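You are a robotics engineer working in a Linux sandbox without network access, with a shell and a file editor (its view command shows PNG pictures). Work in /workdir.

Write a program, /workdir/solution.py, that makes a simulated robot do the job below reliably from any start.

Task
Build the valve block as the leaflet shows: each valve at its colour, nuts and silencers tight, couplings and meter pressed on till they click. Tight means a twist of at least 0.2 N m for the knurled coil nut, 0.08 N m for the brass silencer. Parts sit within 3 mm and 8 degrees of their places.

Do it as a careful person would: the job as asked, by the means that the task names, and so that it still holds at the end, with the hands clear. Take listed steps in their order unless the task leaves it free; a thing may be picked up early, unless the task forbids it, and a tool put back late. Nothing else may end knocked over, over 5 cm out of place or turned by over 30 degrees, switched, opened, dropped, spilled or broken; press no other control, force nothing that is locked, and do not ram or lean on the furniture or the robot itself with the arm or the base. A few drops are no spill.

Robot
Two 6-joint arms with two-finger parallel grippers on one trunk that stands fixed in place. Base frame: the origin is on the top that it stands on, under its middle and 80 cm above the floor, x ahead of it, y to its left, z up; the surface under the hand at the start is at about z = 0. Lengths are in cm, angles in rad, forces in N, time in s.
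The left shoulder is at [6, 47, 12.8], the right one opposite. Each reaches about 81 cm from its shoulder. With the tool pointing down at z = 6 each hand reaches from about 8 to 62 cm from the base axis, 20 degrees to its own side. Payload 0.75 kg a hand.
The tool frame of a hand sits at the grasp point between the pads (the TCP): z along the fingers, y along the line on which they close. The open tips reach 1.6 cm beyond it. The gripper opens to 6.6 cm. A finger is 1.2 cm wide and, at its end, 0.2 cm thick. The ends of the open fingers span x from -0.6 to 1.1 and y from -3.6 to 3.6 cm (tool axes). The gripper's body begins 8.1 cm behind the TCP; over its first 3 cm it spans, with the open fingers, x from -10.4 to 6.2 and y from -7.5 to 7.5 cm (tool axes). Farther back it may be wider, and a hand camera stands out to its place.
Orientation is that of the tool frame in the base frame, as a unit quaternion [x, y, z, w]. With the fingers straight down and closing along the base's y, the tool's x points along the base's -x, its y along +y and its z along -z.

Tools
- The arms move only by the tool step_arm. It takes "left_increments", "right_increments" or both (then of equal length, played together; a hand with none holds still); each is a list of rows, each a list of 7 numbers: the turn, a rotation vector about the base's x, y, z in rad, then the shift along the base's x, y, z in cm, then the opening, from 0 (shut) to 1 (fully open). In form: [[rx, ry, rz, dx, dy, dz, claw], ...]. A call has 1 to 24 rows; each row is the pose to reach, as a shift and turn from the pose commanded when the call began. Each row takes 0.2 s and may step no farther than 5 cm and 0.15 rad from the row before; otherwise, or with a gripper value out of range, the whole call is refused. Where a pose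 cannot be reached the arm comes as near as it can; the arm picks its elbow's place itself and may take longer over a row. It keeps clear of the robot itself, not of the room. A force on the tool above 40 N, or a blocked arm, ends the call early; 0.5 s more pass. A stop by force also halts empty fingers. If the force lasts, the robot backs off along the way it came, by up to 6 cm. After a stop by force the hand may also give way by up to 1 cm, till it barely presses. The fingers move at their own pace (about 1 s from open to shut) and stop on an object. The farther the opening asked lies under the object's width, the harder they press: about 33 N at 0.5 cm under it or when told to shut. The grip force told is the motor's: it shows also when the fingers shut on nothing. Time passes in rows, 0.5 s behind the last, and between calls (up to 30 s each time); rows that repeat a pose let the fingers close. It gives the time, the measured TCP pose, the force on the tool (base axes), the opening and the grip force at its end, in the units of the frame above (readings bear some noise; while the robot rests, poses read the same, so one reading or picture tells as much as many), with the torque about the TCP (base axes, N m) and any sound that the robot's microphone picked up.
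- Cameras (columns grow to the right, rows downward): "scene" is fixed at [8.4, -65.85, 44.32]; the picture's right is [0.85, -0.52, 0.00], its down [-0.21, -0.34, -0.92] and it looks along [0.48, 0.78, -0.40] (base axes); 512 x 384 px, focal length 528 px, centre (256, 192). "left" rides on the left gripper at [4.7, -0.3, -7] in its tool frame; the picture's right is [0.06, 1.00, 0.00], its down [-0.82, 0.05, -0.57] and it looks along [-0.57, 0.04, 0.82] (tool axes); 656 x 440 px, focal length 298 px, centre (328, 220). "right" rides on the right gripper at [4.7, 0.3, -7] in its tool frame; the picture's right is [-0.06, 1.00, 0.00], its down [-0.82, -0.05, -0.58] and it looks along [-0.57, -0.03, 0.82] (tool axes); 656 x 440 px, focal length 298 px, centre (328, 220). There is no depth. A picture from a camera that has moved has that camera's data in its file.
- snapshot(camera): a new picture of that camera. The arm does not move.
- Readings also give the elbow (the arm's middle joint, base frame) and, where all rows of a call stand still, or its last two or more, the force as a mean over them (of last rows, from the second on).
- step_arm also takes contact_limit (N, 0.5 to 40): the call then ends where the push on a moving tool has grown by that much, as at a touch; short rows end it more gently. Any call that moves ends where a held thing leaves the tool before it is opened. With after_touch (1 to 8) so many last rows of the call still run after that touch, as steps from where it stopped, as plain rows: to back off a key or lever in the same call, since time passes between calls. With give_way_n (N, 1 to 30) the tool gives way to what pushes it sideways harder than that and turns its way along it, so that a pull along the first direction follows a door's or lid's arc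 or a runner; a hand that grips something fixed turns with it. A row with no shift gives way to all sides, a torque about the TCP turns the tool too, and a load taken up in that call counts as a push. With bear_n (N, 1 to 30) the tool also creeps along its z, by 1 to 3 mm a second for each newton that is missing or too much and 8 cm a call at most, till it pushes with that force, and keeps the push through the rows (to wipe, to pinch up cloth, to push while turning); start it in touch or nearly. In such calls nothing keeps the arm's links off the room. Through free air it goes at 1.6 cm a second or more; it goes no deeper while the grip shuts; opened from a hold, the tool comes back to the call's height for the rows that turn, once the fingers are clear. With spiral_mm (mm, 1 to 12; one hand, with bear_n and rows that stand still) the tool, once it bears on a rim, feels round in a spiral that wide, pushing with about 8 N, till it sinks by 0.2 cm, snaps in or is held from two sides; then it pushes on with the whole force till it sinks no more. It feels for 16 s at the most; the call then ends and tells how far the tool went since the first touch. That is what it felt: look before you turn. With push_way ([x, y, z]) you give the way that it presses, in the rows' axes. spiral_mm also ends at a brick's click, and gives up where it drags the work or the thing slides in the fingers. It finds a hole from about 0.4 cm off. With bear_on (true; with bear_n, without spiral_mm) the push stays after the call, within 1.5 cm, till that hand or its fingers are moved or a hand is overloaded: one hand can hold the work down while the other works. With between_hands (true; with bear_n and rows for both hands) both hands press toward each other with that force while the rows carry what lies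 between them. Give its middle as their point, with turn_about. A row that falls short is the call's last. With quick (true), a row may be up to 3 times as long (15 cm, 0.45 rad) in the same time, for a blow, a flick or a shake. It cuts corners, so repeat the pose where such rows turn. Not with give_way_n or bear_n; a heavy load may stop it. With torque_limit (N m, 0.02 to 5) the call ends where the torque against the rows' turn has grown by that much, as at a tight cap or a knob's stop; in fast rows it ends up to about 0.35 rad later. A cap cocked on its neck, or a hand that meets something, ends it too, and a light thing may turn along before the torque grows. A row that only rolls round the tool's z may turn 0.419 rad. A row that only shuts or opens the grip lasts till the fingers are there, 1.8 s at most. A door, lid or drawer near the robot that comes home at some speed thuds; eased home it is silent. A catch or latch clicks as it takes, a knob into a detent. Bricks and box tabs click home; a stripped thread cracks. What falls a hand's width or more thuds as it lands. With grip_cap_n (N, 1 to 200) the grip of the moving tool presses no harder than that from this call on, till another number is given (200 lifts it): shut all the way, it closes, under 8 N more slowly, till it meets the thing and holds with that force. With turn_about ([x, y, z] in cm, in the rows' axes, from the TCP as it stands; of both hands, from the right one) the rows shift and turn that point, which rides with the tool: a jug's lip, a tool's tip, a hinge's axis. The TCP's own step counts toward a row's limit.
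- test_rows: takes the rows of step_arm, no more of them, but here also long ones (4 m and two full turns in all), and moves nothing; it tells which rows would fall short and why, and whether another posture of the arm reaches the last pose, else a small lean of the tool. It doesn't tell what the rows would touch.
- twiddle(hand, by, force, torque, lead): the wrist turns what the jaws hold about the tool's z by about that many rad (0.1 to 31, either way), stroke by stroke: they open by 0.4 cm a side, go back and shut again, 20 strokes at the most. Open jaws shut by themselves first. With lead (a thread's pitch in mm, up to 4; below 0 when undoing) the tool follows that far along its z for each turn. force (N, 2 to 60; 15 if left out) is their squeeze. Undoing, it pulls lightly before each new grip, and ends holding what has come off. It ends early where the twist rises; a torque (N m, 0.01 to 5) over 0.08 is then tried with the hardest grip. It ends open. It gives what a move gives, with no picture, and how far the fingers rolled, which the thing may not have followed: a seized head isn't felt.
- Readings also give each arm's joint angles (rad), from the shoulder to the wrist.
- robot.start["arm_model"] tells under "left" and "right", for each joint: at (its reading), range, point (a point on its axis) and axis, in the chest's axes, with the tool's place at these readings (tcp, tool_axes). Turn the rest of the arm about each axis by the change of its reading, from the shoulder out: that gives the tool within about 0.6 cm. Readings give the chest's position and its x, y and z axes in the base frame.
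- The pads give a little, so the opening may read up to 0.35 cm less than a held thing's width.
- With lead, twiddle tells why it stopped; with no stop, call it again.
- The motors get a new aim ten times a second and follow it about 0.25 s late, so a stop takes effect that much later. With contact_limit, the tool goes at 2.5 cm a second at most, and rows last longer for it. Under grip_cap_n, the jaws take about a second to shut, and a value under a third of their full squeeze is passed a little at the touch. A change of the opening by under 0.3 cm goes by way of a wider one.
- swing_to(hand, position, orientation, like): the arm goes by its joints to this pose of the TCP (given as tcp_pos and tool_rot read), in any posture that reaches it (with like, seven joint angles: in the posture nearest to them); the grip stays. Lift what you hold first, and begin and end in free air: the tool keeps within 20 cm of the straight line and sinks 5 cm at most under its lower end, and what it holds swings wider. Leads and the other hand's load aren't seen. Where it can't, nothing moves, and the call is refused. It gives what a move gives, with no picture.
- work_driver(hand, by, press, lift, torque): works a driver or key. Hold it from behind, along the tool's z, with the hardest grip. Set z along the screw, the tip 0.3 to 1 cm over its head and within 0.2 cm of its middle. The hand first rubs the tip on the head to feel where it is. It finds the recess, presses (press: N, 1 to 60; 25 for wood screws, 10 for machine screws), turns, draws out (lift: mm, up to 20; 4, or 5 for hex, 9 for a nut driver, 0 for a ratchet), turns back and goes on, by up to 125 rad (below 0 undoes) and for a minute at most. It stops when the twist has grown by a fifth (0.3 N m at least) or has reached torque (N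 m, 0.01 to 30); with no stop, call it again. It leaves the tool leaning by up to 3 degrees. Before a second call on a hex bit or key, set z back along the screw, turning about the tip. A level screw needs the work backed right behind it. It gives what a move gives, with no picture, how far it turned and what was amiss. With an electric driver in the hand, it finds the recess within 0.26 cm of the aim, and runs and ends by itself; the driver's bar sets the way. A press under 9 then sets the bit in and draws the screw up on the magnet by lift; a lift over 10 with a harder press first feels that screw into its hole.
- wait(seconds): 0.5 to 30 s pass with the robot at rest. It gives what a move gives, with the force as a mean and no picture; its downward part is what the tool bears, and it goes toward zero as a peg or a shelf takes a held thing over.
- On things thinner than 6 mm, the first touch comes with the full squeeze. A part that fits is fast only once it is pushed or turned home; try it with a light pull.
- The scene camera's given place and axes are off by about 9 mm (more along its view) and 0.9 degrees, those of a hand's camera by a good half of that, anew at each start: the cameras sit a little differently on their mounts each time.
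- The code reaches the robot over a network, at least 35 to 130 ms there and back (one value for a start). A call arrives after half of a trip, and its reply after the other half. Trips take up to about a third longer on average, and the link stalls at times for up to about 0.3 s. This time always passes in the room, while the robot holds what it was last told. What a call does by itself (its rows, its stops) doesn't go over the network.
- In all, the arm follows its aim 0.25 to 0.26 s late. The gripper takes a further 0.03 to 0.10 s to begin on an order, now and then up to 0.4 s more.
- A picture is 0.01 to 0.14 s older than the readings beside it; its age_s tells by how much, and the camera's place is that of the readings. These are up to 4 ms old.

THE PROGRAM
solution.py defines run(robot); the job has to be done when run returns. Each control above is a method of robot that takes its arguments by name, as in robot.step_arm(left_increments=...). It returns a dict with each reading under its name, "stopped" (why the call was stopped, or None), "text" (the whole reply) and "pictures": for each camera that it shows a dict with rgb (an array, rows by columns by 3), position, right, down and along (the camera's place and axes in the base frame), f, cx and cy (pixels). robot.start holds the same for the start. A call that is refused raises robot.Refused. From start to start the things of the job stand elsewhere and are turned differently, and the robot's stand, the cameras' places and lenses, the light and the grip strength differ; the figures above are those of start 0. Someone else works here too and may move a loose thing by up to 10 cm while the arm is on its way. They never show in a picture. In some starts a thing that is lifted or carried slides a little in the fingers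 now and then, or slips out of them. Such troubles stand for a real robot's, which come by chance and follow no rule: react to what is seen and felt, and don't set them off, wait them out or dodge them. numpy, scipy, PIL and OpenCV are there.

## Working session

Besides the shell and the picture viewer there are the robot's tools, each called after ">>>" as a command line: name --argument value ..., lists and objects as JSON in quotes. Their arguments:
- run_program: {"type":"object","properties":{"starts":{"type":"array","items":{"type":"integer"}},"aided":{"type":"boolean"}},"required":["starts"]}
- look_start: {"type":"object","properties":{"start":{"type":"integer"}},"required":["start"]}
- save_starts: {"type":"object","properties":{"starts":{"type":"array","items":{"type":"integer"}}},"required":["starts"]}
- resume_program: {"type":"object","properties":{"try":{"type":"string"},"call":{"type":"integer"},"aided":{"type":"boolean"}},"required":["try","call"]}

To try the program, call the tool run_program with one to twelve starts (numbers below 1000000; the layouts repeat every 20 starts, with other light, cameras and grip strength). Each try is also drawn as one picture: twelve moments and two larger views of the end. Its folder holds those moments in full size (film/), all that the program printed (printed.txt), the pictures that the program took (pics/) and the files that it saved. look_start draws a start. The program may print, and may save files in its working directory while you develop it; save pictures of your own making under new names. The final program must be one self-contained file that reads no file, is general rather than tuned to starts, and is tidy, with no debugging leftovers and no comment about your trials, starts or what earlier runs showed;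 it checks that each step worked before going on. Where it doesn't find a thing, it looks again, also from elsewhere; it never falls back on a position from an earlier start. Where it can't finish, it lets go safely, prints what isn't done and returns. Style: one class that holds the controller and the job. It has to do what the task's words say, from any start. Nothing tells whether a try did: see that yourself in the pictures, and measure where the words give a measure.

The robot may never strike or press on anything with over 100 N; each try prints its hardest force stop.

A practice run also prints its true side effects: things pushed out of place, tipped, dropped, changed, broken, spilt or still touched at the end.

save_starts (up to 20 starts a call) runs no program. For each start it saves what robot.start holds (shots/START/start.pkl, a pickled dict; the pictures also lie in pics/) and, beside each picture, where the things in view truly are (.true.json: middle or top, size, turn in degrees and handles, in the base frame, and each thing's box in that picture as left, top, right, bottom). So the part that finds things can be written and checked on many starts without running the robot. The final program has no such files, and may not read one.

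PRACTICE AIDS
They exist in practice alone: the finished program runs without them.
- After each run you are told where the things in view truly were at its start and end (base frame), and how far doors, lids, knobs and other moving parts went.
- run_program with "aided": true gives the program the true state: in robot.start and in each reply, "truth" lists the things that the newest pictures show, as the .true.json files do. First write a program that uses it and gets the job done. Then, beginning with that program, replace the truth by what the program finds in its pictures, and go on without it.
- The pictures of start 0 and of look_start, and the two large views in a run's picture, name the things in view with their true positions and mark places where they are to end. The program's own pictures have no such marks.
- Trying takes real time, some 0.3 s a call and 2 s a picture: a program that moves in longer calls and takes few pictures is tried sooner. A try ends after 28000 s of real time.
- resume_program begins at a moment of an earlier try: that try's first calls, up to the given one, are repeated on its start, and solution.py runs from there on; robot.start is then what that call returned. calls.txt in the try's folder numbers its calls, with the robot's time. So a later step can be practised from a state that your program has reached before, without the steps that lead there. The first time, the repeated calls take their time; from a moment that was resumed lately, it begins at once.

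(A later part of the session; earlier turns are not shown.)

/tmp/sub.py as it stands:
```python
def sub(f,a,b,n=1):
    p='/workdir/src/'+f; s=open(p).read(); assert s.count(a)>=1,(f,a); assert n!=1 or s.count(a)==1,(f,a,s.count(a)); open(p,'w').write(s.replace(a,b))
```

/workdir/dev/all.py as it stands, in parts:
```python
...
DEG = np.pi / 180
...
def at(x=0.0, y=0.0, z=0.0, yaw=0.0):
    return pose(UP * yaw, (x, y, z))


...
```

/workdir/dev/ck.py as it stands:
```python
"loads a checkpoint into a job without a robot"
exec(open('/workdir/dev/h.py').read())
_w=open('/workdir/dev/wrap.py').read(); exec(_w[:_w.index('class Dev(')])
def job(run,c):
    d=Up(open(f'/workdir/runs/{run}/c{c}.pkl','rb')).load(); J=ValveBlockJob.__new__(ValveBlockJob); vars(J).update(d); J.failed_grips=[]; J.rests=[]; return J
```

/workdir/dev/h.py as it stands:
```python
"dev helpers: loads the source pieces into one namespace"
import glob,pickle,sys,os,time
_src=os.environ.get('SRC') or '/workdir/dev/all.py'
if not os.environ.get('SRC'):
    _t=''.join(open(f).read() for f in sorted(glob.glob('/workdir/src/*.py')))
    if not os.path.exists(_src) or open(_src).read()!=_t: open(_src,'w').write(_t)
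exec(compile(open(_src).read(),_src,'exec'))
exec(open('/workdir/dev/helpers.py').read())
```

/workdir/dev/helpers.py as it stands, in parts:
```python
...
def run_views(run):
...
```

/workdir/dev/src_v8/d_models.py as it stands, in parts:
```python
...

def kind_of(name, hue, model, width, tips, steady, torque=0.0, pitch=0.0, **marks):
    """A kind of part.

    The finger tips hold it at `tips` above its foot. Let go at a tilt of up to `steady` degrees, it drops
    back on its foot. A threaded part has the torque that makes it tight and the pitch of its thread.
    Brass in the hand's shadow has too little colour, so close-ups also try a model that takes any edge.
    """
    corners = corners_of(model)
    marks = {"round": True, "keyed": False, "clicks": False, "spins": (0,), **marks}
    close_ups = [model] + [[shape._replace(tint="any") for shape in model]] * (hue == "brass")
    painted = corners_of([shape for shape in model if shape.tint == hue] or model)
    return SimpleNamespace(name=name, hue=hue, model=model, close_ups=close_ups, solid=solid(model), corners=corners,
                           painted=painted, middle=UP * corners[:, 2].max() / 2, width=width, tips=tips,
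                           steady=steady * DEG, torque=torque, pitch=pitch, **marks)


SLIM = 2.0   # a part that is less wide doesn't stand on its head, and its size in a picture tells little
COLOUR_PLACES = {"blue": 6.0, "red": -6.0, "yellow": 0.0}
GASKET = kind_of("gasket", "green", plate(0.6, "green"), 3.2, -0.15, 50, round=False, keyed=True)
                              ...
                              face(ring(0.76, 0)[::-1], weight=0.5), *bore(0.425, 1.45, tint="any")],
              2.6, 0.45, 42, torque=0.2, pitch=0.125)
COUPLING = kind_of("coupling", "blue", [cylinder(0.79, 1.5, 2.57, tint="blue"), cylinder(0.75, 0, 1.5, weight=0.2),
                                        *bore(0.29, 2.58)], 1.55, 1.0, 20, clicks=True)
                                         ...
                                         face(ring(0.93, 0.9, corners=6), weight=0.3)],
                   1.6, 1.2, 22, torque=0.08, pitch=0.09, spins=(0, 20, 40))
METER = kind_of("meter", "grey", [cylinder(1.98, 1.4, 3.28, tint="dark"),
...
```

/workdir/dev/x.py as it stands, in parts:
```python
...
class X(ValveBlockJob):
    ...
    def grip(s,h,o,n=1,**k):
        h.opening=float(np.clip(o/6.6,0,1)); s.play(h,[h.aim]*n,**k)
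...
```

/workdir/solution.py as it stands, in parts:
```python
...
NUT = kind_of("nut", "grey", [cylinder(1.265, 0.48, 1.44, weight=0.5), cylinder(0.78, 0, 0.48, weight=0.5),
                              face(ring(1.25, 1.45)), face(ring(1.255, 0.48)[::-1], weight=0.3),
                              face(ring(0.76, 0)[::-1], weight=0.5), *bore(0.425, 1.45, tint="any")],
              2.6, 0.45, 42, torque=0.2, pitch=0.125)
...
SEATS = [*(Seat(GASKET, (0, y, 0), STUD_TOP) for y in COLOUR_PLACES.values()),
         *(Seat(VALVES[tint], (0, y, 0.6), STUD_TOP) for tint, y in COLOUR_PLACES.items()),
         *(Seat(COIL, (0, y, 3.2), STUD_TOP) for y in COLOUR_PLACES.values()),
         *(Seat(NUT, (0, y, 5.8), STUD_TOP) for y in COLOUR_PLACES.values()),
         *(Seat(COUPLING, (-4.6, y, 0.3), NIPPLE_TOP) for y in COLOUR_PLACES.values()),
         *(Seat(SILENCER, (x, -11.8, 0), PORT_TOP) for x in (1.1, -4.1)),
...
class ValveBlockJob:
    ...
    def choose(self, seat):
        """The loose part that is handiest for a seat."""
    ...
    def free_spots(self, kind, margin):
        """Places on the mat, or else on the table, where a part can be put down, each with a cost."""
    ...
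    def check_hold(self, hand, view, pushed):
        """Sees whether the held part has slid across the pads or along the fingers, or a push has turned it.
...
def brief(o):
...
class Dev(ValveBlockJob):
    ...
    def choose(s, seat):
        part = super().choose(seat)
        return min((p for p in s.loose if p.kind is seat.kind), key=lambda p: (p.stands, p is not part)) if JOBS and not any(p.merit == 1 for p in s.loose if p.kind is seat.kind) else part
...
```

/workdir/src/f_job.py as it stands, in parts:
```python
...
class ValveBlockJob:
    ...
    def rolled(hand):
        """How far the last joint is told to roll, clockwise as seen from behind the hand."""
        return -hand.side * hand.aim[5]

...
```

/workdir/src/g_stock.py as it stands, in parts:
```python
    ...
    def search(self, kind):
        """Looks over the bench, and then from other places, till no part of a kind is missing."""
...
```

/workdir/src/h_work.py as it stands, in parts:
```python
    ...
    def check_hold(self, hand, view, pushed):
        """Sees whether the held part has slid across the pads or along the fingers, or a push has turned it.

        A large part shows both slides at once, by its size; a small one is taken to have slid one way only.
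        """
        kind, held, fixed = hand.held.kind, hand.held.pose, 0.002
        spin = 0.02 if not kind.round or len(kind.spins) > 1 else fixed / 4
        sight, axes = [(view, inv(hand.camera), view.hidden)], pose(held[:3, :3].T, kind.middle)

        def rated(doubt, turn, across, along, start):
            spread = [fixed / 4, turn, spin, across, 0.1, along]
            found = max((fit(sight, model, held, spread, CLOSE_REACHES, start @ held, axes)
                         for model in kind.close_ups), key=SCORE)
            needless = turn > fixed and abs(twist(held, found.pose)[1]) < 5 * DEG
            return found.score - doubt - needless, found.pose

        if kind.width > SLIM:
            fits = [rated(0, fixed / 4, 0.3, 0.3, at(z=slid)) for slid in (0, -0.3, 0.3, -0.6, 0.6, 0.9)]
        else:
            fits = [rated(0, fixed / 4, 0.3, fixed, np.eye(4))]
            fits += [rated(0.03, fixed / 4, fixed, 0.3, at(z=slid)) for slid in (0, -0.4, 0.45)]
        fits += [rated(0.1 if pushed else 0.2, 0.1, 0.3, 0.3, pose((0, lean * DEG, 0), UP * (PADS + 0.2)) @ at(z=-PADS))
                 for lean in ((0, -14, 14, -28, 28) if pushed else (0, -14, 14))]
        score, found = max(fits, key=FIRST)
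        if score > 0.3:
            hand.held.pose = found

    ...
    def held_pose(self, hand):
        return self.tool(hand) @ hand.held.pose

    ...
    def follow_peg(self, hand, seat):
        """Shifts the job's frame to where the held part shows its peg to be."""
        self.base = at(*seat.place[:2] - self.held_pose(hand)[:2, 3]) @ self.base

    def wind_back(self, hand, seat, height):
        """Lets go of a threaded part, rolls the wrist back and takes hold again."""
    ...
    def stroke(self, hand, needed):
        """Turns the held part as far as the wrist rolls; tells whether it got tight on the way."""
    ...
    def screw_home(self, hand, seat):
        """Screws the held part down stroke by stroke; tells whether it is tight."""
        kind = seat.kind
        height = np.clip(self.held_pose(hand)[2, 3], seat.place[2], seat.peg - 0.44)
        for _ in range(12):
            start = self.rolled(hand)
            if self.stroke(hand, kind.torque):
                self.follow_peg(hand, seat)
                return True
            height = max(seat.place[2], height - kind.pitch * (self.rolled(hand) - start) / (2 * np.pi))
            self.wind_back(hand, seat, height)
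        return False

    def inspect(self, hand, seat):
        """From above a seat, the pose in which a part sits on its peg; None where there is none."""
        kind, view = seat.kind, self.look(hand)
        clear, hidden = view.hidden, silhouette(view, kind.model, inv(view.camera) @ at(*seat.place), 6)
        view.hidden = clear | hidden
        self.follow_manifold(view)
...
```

```bash
cd /workdir && python - <<'E'
exec(open('/tmp/sub.py').read())
sub('h_work.py','''        A large part shows both slides at once, by its size; a small one is taken to have slid one way only.
''','''        A part's size tells the two slides apart. Little shows of a coupling, so it is taken to slide one way only.
''')
sub('h_work.py','''        if kind.width > SLIM:
            fits = [rated(0, fixed / 4, 0.3, 0.3, at(z=slid)) for slid in (0, -0.3, 0.3, -0.6, 0.6, 0.9)]
        else:
            fits = [rated(0, fixed / 4, 0.3, fixed, np.eye(4))]
            fits += [rated(0.03, fixed / 4, fixed, 0.3, at(z=slid)) for slid in (0, -0.4, 0.45)]
''','''        if kind is COUPLING:
            fits = [rated(0, fixed / 4, 0.3, fixed, np.eye(4))]
            fits += [rated(0.03, fixed / 4, fixed, 0.3, at(z=slid)) for slid in (0, -0.4, 0.45)]
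        else:
            fits = [rated(0, fixed / 4, 0.3, 0.3, at(z=slid)) for slid in (0, -0.3, 0.3, -0.6, 0.6, 0.9)]
''')
sub('d_models.py','''SLIM = 2.0   # a part that is less wide doesn't stand on its head, and its size in a picture tells little
''','''SLIM = 2.0   # a part that is less wide doesn't stand on its head
''')
E
./tr.sh 022_start619 830 875 | cut -c1-190 | head -70
```

```text
 830 1196.9 step r 4 <-4.15 -11.56 5.45 y-0 t0.4> F [-0.3, 0.7, 2.7] Mz 0.0 w 1.44 q6 1.18/1.19 
 831 1198.1 step r 3 <-4.01 -11.77 4.06 y-0 t0.2> F [0.7, 0.8, 3.4] Mz -0.03 w 1.44 q6 1.18/1.18 
 832 1198.1 held <0.04 0.01 2.60 y29 t0.0> part at <-3.99 -11.75 1.52 y-28 t0.2> drift [0.06 0.01 0.06] TRUE [19.2, -18.6, 7.5] y-2.0 t0 foot 1.50
 833 1200.2 step r 2 <-4.09 -11.74 3.76 y0 t0.3> F [-0.4, 0.1, 3.7] Mz 0.04 w 1.44 q6 1.17/1.18 
 834 1200.2 held <0.05 0.01 2.60 y29 t0.0> part at <-4.14 -11.71 1.19 y-28 t0.3> drift [0.01 0.02 0.04] TRUE [19.1, -18.5, 7.1] y-2.0 t0 foot 1.10
 834 1200.2 > feel_for_peg right silencer@(-4.1, -11.8, 0) <-4.10 -11.80 1.21 y-28 t0.0> 0
 835 1201.9 step r 3 <-4.09 -11.82 3.02 y0 t1.2> F [-0.1, -0.1, 5.6] Mz 0.05 w 1.44 q6 1.17/1.18 
 836 1202.9 step r 2 <-4.09 -11.81 3.01 y0 t1.2> F [-1.1, -3.3, 12.2] Mz 0.07 w 1.44 q6 1.17/1.18 
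 837 1205.1 step r 8 {'bear_n': 6} <-4.09 -11.82 3.01 y0 t1.3> F [-0.5, -1.9, 10.7] Mz 0.06 w 1.44 q6 1.17/1.18 
 838 1205.1 held <0.07 -0.01 2.60 y29 t0.0> part at <-4.12 -11.83 0.45 y-29 t1.2> drift [0.08 0.04 0.04] TRUE [19.1, -18.6, 6.4] y-2.0 t0 foot 0.40
 838 1205.1 = feel_for_peg True 
 838 1205.1 = start_on_peg True [2.6s]
 838 1205.1 > screw_home right silencer@(-4.1, -11.8, 0)
 839 1207.7 step r 7 {'torque_limit': 0.084} <-4.14 -11.66 2.96 y-96 t1.9> F [-0.4, -0.9, 13.5] Mz 0.1 w 1.44 q6 2.83/2.85 
 839 1207.7 > tighten right 0.08
 840 1209.3 step r 5 <-4.13 -11.64 2.96 y-99 t2.0> F [0.2, 0.5, 13.7] Mz 0.16 w 1.44 q6 2.89/2.91 
 841 1210.9 step r 5 <-4.13 -11.62 2.96 y-103 t1.9> F [0.0, -0.3, 11.7] Mz 0.1 w 1.44 q6 2.95/2.97 
 841 1210.9 = tighten 0.10 
 841 1210.9 = screw_home True 
 841 1210.9 > is_stuck right silencer@(-4.1, -11.8, 0) True 0
 841 1210.9 = is_stuck False 
 842 1212.3 step r 3 <-4.21 -11.95 2.53 y-103 t2.5> F [-1.4, -2.4, 0.8] Mz -0.02 w 2.92 q6 2.96/2.97 
 843 1214.5 step r 8 <-4.37 -12.31 7.33 y-104 t3.5> F [0.5, 2.1, -5.2] Mz 0.01 w 2.92 q6 2.97/2.98 
 843 1214.5 > inspect right silencer@(-4.1, -11.8, 0)
 845 1214.5 PRINT silencer: it isn't to be seen on its peg
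 845 1214.5 > let_go silencer@(-4.1, -11.8, 0) True
 846 1216.4 step r 3 <-4.38 -12.31 7.39 y-104 t3.6> F [-0.7, 0.5, -4.9] Mz -0.01 w 4.44 q6 2.97/2.98 
 847 1218.6 step r 8 <-4.33 -12.34 12.85 y-104 t3.7> F [0.3, 1.7, -4.6] Mz 0.02 w 4.44 q6 2.99/2.99 
 847 1218.6 > return_to silencer@(-4.1, -11.8, 0)
 848 1222.6 step r 17 <-3.90 -11.60 10.22 y-0 t1.4> F [0.5, 2.0, 3.4] Mz -0.04 w 3.03 q6 1.21/1.19 
 850 1223.8 step r 1 <-4.05 -11.75 10.03 y1 t0.5> F [3.9, 8.3, 1.4] Mz 0.06 w 3.03 q6 1.17/1.16 
 850 1223.8 > inspect right silencer@(-4.1, -11.8, 0)
 851 1223.8 = inspect <-4.10 -11.80 0.39 y41 t0.0> 
 851 1223.8 = return_to (right, <-4.10 -11.80 0.39 y41 t0.0>) 
 851 1223.8 > regrip right silencer@(-4.1, -11.8, 0) <-4.10 -11.80 0.39 y41 t0.0>
 852 1225.7 step r 4 <-4.10 -11.75 5.15 y1 t0.8> F [-0.3, 0.2, 3.5] Mz -0.03 w 3.03 q6 1.16/1.15 
 853 1226.9 step r 3 <-3.98 -11.88 2.85 y1 t0.4> F [-0.2, 0.2, 4.2] Mz -0.03 w 3.03 q6 1.16/1.16 
 854 1227.9 step r 2 <-3.91 -11.85 2.90 y1 t0.2> F [1.1, 3.8, -4.6] Mz 0.0 w 3.03 q6 1.16/1.16 
 855 1228.9 step r 2 <-4.03 -11.87 2.96 y1 t0.3> F [0.7, 2.0, -6.1] Mz -0.01 w 3.03 q6 1.17/1.16 
 856 1229.9 step r 2 <-4.17 -11.83 3.08 y1 t0.4> F [1.3, 2.7, -5.4] Mz 0.06 w 3.03 q6 1.16/1.15 
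 857 1230.9 step r 2 <-4.13 -11.79 3.13 y1 t0.3> F [0.9, 4.0, -2.0] Mz -0.02 w 3.03 q6 1.16/1.15 
 858 1230.9 note close 0.87 <-4.13 -11.83 0.39 y47 t0.2>
 859 1232.4 step r 1 <-3.99 -11.81 3.16 y1 t0.3> F [2.7, 4.7, 0.3] Mz -0.04 w 1.41 q6 1.17/1.15 
 859 1232.4 = close_in {kind=silencer pose=<0.01 0.00 2.77 y-46 t0.0> width=1.41} 
 859 1232.4 > screw_home right silencer@(-4.1, -11.8, 0)
 860 1235.6 step r 7 {'torque_limit': 0.084} <-4.16 -11.74 3.13 y-95 t0.9> F [1.9, 3.9, 1.3] Mz 0.1 w 1.41 q6 2.82/2.85 
 860 1235.6 > tighten right 0.08
 861 1237.2 step r 5 <-4.16 -11.72 3.14 y-99 t0.8> F [1.6, 0.2, -0.3] Mz 0.0 w 1.41 q6 2.89/2.91 
 862 1238.8 step r 5 <-4.18 -11.71 3.14 y-103 t0.9> F [1.1, 1.8, -1.0] Mz -0.02 w 1.41 q6 2.95/2.97 
 862 1238.8 = tighten -0.05 
 862 1238.8 > wind_back right silencer@(-4.1, -11.8, 0) 0.34
 863 1239.8 step r 1 <-4.02 -11.73 3.18 y-103 t0.9> F [3.9, 4.9, -2.6] Mz -0.02 w 3.0 q6 2.96/2.97 
 864 1241.6 step r 6 <-4.10 -11.84 5.73 y-104 t1.2> F [1.2, 0.9, -5.2] Mz -0.03 w 3.0 q6 2.97/2.98 
 865 1245.2 step r 15 {'torque_limit': 0.25} <-4.02 -11.53 6.15 y-130 t1.7> F [2.2, 4.5, -1.2] Mz 0.05 w 3.0 q6 -2.85/-2.85 
 865 1245.2 > regrip right silencer@(-4.1, -11.8, 0) <-4.10 -11.80 0.34 y0 t0.0>
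 866 1246.2 step r 2 <-3.98 -11.59 5.43 y-130 t0.9> F [0.4, 0.1, 2.9] Mz -0.04 w 3.0 q6 -2.84/-2.83 
 867 1247.2 step r 2 <-4.14 -11.79 5.00 y-130 t0.6> F [1.1, -1.6, 3.9] Mz -0.03 w 3.0 q6 -2.84/-2.83 
 868 1248.5 step r 3 <-4.15 -11.84 3.08 y-130 t0.3> F [1.0, 0.0, 4.3] Mz 0.03 w 3.0 q6 -2.84/-2.83 
 870 1248.5 note close 0.74 <-3.89 -11.83 0.35 y6 t0.6>
 871 1249.8 step r 2 <-4.10 -11.94 2.98 y-130 t0.0> F [-2.0, -3.8, -0.2] Mz -0.01 w 3.0 q6 -2.84/-2.84 
 872 1250.8 step r 2 <-4.09 -11.99 2.96 y-130 t0.1> F [-3.3, -6.0, -0.9] Mz 0.0 w 3.0 q6 -2.84/-2.84 
 873 1251.8 step r 2 <-3.96 -11.88 3.08 y-130 t0.3> F [-3.2, -5.7, -0.3] Mz 0.0 w 3.0 q6 -2.84/-2.83 
 875 1251.8 note close 0.76 <-3.86 -11.81 0.34 y5 t0.6>
```

```bash
cd /workdir && cat > tools/turns.py <<'E'
import re,glob,sys
for f in sorted(glob.glob('/workdir/runs/02[02]_*/trace.txt')):
    out=[]; L=open(f).read().split('\n'); q={}; on=False; held=True
    for l in L:
        m=re.search(r'> screw_home (\w+) (\w+)',l)
        if m: on=True; tot=0; kind=m[2]; held=True; T=[]; mz=[]
        if on and '> wind_back' in l: held=False; mz=[]
        if on and '= close_in' in l: held=True
        m=re.search(r'step (\w) .*Mz (\S+) .*q6 (\S+)/',l)
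        if m:
            v=float(m[3])
            if on and held: tot+=abs(v-q.get(m[1],v)); mz.append(m[2])
            q[m[1]]=v
        m=re.search(r'= tighten (\S+)',l)
        if m and on: T.append(m[1])
        m=re.search(r'[=!] screw_home (\S+)',l)
        if m: on=False; out.append(f'{kind[0]}{tot:.1f}{"" if m[1]=="True" else "!"}[{",".join(T)}]')
    print(f.split('/')[-2][-3:],*out)
E
python tools/turns.py
```

```text
501 n3.8![] n41.4[0.26] n38.2[0.24] n39.7[0.25] s19.2[0.12] s18.8[0.12]
504 n38.1[0.27] n38.2[0.25] n38.2[0.32] s19.1[0.01,0.19] s19.3[0.08,0.12]
507 n38.1[0.23] n38.3[0.29] n1.8![]
509 n38.0[0.24] n38.0[0.27] n38.1[0.29] s1.9![] s1.9![] s18.9[0.16] s18.7[0.12]
510 n38.2[0.26] n38.2[0.27] n38.2[0.29] s18.9[0.14] s19.0[0.04,0.16]
512 n38.1[0.24] n1.8![] n38.4[0.25] n38.2[0.24] s21.0[0.08,0.12] s19.0[0.10]
513 n38.1[0.26] n38.3[0.24] n1.8![] s18.6[0.14]
514 n38.2[0.26] n38.1[0.25] n38.1[0.25] s19.1[0.04,0.07,0.14] s18.9[0.07,-0.01,0.15]
515 n38.3[0.17,0.24] n38.2[0.24] n38.8[0.19,0.41] s19.9[0.15] s19.0[0.11]
516 n38.2[0.16,0.24] n38.2[0.28] n38.3[0.16,0.26] s19.1[0.12] s19.0[0.15]
517 n38.0[0.24] n37.8[0.25] n38.0[0.27] s19.7[0.12] s19.2[0.17]
518 n38.5[0.20,0.28] n37.8[0.26] n38.0[0.24] s19.4[0.11] s19.7[0.13]
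600 n38.0[0.24] n38.2[0.27] n38.2[0.20,0.24] s19.5![] s0.1[0.12] s19.1[-0.01,0.16]
601 n38.3[0.15,0.25] n38.2[0.27] n38.5[0.28] s19.2[0.14] s18.6[0.12]
602 n38.1[0.27] n38.1[0.26] n37.9[0.26] s18.9[0.04,0.17] s19.0[0.12]
603 n38.2[0.12,0.24] n38.0[0.28] n37.9[0.27] s19.2[0.02,0.18] s18.9[0.15]
605 n37.7[0.25] n37.7[0.29] n38.4[0.14,0.29] s19.0[0.11] s18.8[0.13]
606 n38.4[0.19,0.30] n38.1[0.24] n38.5[0.21] s19.5[0.10] s19.5[0.07,0.14]
607 n37.6[0.24] s18.8[-0.02,0.11] s19.0[0.12]
608 n38.1[0.30] n38.4[0.24] n37.9[0.25] s18.9[0.15] s18.8[0.16]
611 n38.2[0.28] n38.3[0.26] n38.0[0.28] s18.8[0.21] s18.8[0.08,0.21]
613 n39.1[0.14,0.23] n38.5[0.24] n38.1[0.26] s8.6![] s10.3[0.14] s1.8![] s18.7[0.13]
617 n38.2[0.24] n38.3[0.26] n8.1![0.01,0.11,0.12,0.16,0.19,0.21,0.21] n4.9[0.17,0.21,0.20,0.20,0.22] n0.9[0.24] n1.8[0.21,0.24] n1.0[0.24] n0.8[0.23] n2.9[0.21,0.20,0.21] n0.9[0.29] n2.0[0.21,0.24] n1.5[0.19,0.26] s8.9![] s10.6[0.10] s19.1[-0.04,0.13]
619 n38.5[0.23] n38.6[0.23] n38.4[0.26] s20.0[0.10] s1.8[0.10] s17.2[-0.05,0.06,0.07,0.12]
```

```bash
cd /workdir && python - <<'E'
exec(open('/tmp/sub.py').read())
sub('h_work.py','''        """Screws the held part down stroke by stroke; tells whether it is tight."""
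        kind = seat.kind
        height = np.clip(self.held_pose(hand)[2, 3], seat.place[2], seat.peg - 0.44)
        for _ in range(12):
            start = self.rolled(hand)
            if self.stroke(hand, kind.torque):
                self.follow_peg(hand, seat)
                return True
            height = max(seat.place[2], height - kind.pitch * (self.rolled(hand) - start) / (2 * np.pi))
            self.wind_back(hand, seat, height)
        return False
''','''        """Screws the held part down stroke by stroke; tells whether it is tight.

        A part that feels tight before its thread is used up has to feel so again in a fresh grip.
        """
        kind, turns, was_tight = seat.kind, [], False
        height = np.clip(self.held_pose(hand)[2, 3], seat.place[2], seat.peg - 0.44)
        for _ in range(12):
            start = self.rolled(hand)
            tight = self.stroke(hand, kind.torque)
            turns.append((self.rolled(hand) - start) / (2 * np.pi))
            if tight and (sum(turns) > kind.turns - 0.1 or was_tight and turns[-1] < 0.25):
                self.follow_peg(hand, seat)
                return True
            was_tight = tight
            self.wind_back(hand, seat, max(seat.place[2], height - kind.pitch * sum(turns)))
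        return False
''')
sub('d_models.py','''def kind_of(name, hue, model, width, tips, steady, torque=0.0, pitch=0.0, **marks):''','''def kind_of(name, hue, model, width, tips, steady, **marks):''')
sub('d_models.py','''A threaded part has the torque that makes it tight and the pitch of its thread.''','''A threaded part has the torque that makes it tight, and the pitch and turns of its thread.''')
sub('d_models.py','''    marks = {"round": True, "keyed": False, "clicks": False, "spins": (0,), **marks}''','''    marks = {"round": True, "keyed": False, "clicks": False, "torque": 0, "spins": (0,), **marks}''')
sub('d_models.py','''steady=steady * DEG, torque=torque, pitch=pitch, **marks)''','''steady=steady * DEG, **marks)''')
sub('d_models.py','''torque=0.2, pitch=0.125)''','''torque=0.2, pitch=0.125, turns=6)''')
sub('d_models.py','''torque=0.08, pitch=0.09, spins''','''torque=0.08, pitch=0.09, turns=3, spins''')
E
python tools/lint.py | grep -E "no attr|^call|never used|lines"; grep -n "\.pitch" src/*.py; ./tr.sh 022_start613 592 620 | cut -c1-190 | head -60
```

```text
lines 1801 longest 120
src/h_work.py:309:            self.wind_back(hand, seat, max(seat.place[2], height - kind.pitch * sum(turns)))
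 592 898.1 step r 1 <-0.06 -6.05 7.77 y-141 t0.0> F [3.4, 7.2, 0.0] Mz 0.02 w 2.47 q6 -2.83/-2.83 
 592 898.1 = close_in {kind=nut pose=<0.16 -0.00 1.95 y-141 t0.0> width=2.47} 
 593 900.8 step r 24 {'torque_limit': 0.15000000000000002} <-0.24 -6.00 7.79 y101 t0.4> F [0.0, 1.3, 0.9] Mz -0.15 w 2.5 q6 -0.77/-0.77 row 10 : the torque grew by the amount asked
 593 900.8 > tighten right 0.20
 594 902.5 step r 5 <-0.25 -5.95 7.79 y99 t0.4> F [3.7, 4.8, 3.2] Mz 0.25 w 2.5 q6 -0.73/-0.68 
 595 904.1 step r 5 <-0.24 -5.96 7.80 y93 t0.5> F [-1.1, -2.4, 0.5] Mz 0.14 w 2.5 q6 -0.63/-0.59 
 596 905.8 step r 5 <-0.23 -5.99 7.79 y88 t0.3> F [-2.1, -3.5, 0.2] Mz 0.1 w 2.47 q6 -0.54/-0.50 
 597 907.4 step r 5 <-0.23 -5.98 7.80 y83 t0.6> F [-1.6, -3.4, -0.3] Mz 0.15 w 2.45 q6 -0.44/-0.41 
 598 909.0 step r 5 <-0.23 -6.02 7.80 y79 t0.5> F [-2.6, -5.7, -0.5] Mz 0.26 w 2.42 q6 -0.37/-0.32 
 599 910.7 step r 5 <-0.23 -6.02 7.80 y73 t0.7> F [-1.2, -2.1, 0.4] Mz 0.28 w 2.42 q6 -0.28/-0.23 
 599 910.7 = tighten 0.24 
 599 910.7 = screw_home True [1.3s]
 599 910.7 > is_stuck right nut@(0, -6.0, 5.8) True 0
 599 910.7 = is_stuck False 
 600 912.3 step r 3 <0.00 -5.85 7.80 y72 t0.6> F [-0.3, -0.8, 0.0] Mz -0.01 w 3.94 q6 -0.25/-0.23 
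 601 914.6 step r 8 <0.04 -5.79 12.78 y72 t0.5> F [1.1, 2.4, -4.5] Mz 0.03 w 3.94 q6 -0.25/-0.23 
 601 914.6 > inspect right nut@(0, -6.0, 5.8)
 602 914.6 = inspect <-0.00 -6.00 6.14 y-0 t0.0> 
 602 914.6 PRINT nut: it isn't home
 602 914.6 > let_go nut@(0, -6.0, 5.8) True
 602 914.6 > return_to nut@(0, -6.0, 5.8)
 603 918.0 step r 12 <0.06 -5.85 11.17 y-0 t0.7> F [5.2, 8.6, 1.8] Mz 0.04 w 3.94 q6 1.04/1.05 
 605 919.3 step r 1 <-0.02 -6.04 10.25 y-0 t0.4> F [5.1, 8.7, 2.1] Mz 0.03 w 3.94 q6 1.04/1.05 
 605 919.3 > inspect right nut@(0, -6.0, 5.8)
 606 919.3 = inspect <0.00 -6.00 5.83 y0 t0.0> 
 606 919.3 = return_to (right, <0.00 -6.00 5.83 y0 t0.0>) 
 606 919.3 = fill True [9.1s]
 606 919.3 PRINT nut fitted
 606 919.3 > fill nut@(0, 0.0, 5.8)
 606 919.3 = plan_grip {cost=0.05 hand=right grip=<0.07 0.04 2.00 y30 t0.0> direct=True width=2.60 opening=4.60 room=3.65} 
 607 922.9 step r 12 <20.96 -21.24 3.90 y23 t0.6> F [1.5, 0.1, 3.5] Mz -0.07 w 4.63 q6 0.10/0.12 
 608 922.9 = plan_grip {cost=0.07 hand=right grip=<0.07 0.04 2.00 y30 t0.0> direct=True width=2.60 opening=4.60 room=3.63} 
 609 924.8 step r 3 <20.55 -21.35 1.42 y21 t0.2> F [1.5, 0.1, 3.5] Mz -0.03 w 4.63 q6 0.14/0.16 
 610 926.2 step r 4 <20.50 -21.08 -1.11 y21 t0.1> F [1.5, 0.6, 3.1] Mz 0.0 w 4.63 q6 0.15/0.16 
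 611 926.2 note close 0.75 <20.56 -21.20 -3.08 y-7 t0.3>
 612 927.6 step r 1 <20.45 -21.10 -1.20 y21 t0.2> F [-2.6, -1.6, 2.6] Mz 0.0 w 2.42 q6 0.15/0.16 
 612 927.6 = close_in {kind=nut pose=<-0.02 -0.00 1.88 y30 t0.0> width=2.42} 
 613 929.5 step r 6 <20.39 -21.16 2.70 y21 t0.4> F [1.1, 1.0, -6.1] Mz 0.0 w 2.42 q6 0.15/0.16 
 613 929.5 = pick (right, True) 
 613 929.5 > start_on_peg right nut@(0, 0.0, 5.8)
 614 932.6 step r 12 <-0.13 0.29 10.87 y1 t1.2> F [-7.5, -14.8, -4.4] Mz 0.0 w 2.42 q6 1.08/1.10 
 615 932.6 held <-0.17 -0.04 2.29 y30 t0.0> part at <0.02 0.20 8.67 y-29 t1.2> drift [ 0. -0.01 0.08] TRUE [28.8, 0.2, 14.1] y-45.0 t4 foot 8.80
 616 934.2 step r 2 <-0.18 0.08 9.82 y-0 t1.6> F [9.8, 17.7, 2.8] Mz 0.01 w 2.42 q6 1.10/1.12 
 617 935.2 step r 2 <-0.08 -0.03 9.83 y-0 t0.5> F [8.7, 16.8, 2.4] Mz -0.05 w 2.42 q6 1.10/1.11 
 618 936.3 step r 2 <-0.15 -0.08 9.72 y0 t0.3> F [4.2, 9.8, 0.8] Mz 0.0 w 2.42 q6 1.09/1.11 
 619 937.3 step r 2 <-0.21 -0.09 10.02 y0 t0.2> F [-6.6, -11.0, -3.6] Mz 0.0 w 2.42 q6 1.09/1.11 
 620 938.4 step r 2 <-0.21 -0.05 10.02 y-0 t0.3> F [-5.5, -12.0, -2.9] Mz -0.02 w 2.42 q6 1.10/1.11 
```

```bash
cd /workdir && python - <<'E'
exec(open('/workdir/dev/ck.py').read())
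J=job('022_start607',9)
t=time.time(); p=J.choose(SEATS[9]); print(brief(p),time.time()-t)
J.rests=[p]; P,C=J.free_spots(NUT,0); print(P.shape,C.min(),C.max())
G=run_views('022_start613')
for n in (897,903):
    v=G(n); name,held=G.meta[n]['held']; h=SimpleNamespace(camera=v.eye,held=SimpleNamespace(kind=KINDS[name],pose=held)); J.check_hold(h,v,True); print(brief(held),brief(h.held.pose))
E
mkdir -p dev/src_v9 && cp src/*.py dev/src_v9/ && cat src/*.py > solution.py && python -c "import solution" && md5sum solution.py
```

```text
{kind=nut place=<49.16 -21.33 1.39 y2 t0.2> level=-3.10 stands=True merit=0.76} 0.1493360996246338
(1058, 3) 0.0 2.4899999999999993
<0.04 0.00 2.56 y62 t0.0> <0.26 0.07 2.79 y62 t0.0>
<0.04 0.05 3.11 y62 t0.0> <0.30 0.07 2.74 y62 t0.0>
3e86ca7ac342d8beecf59a2fcef5a7df  solution.py
```

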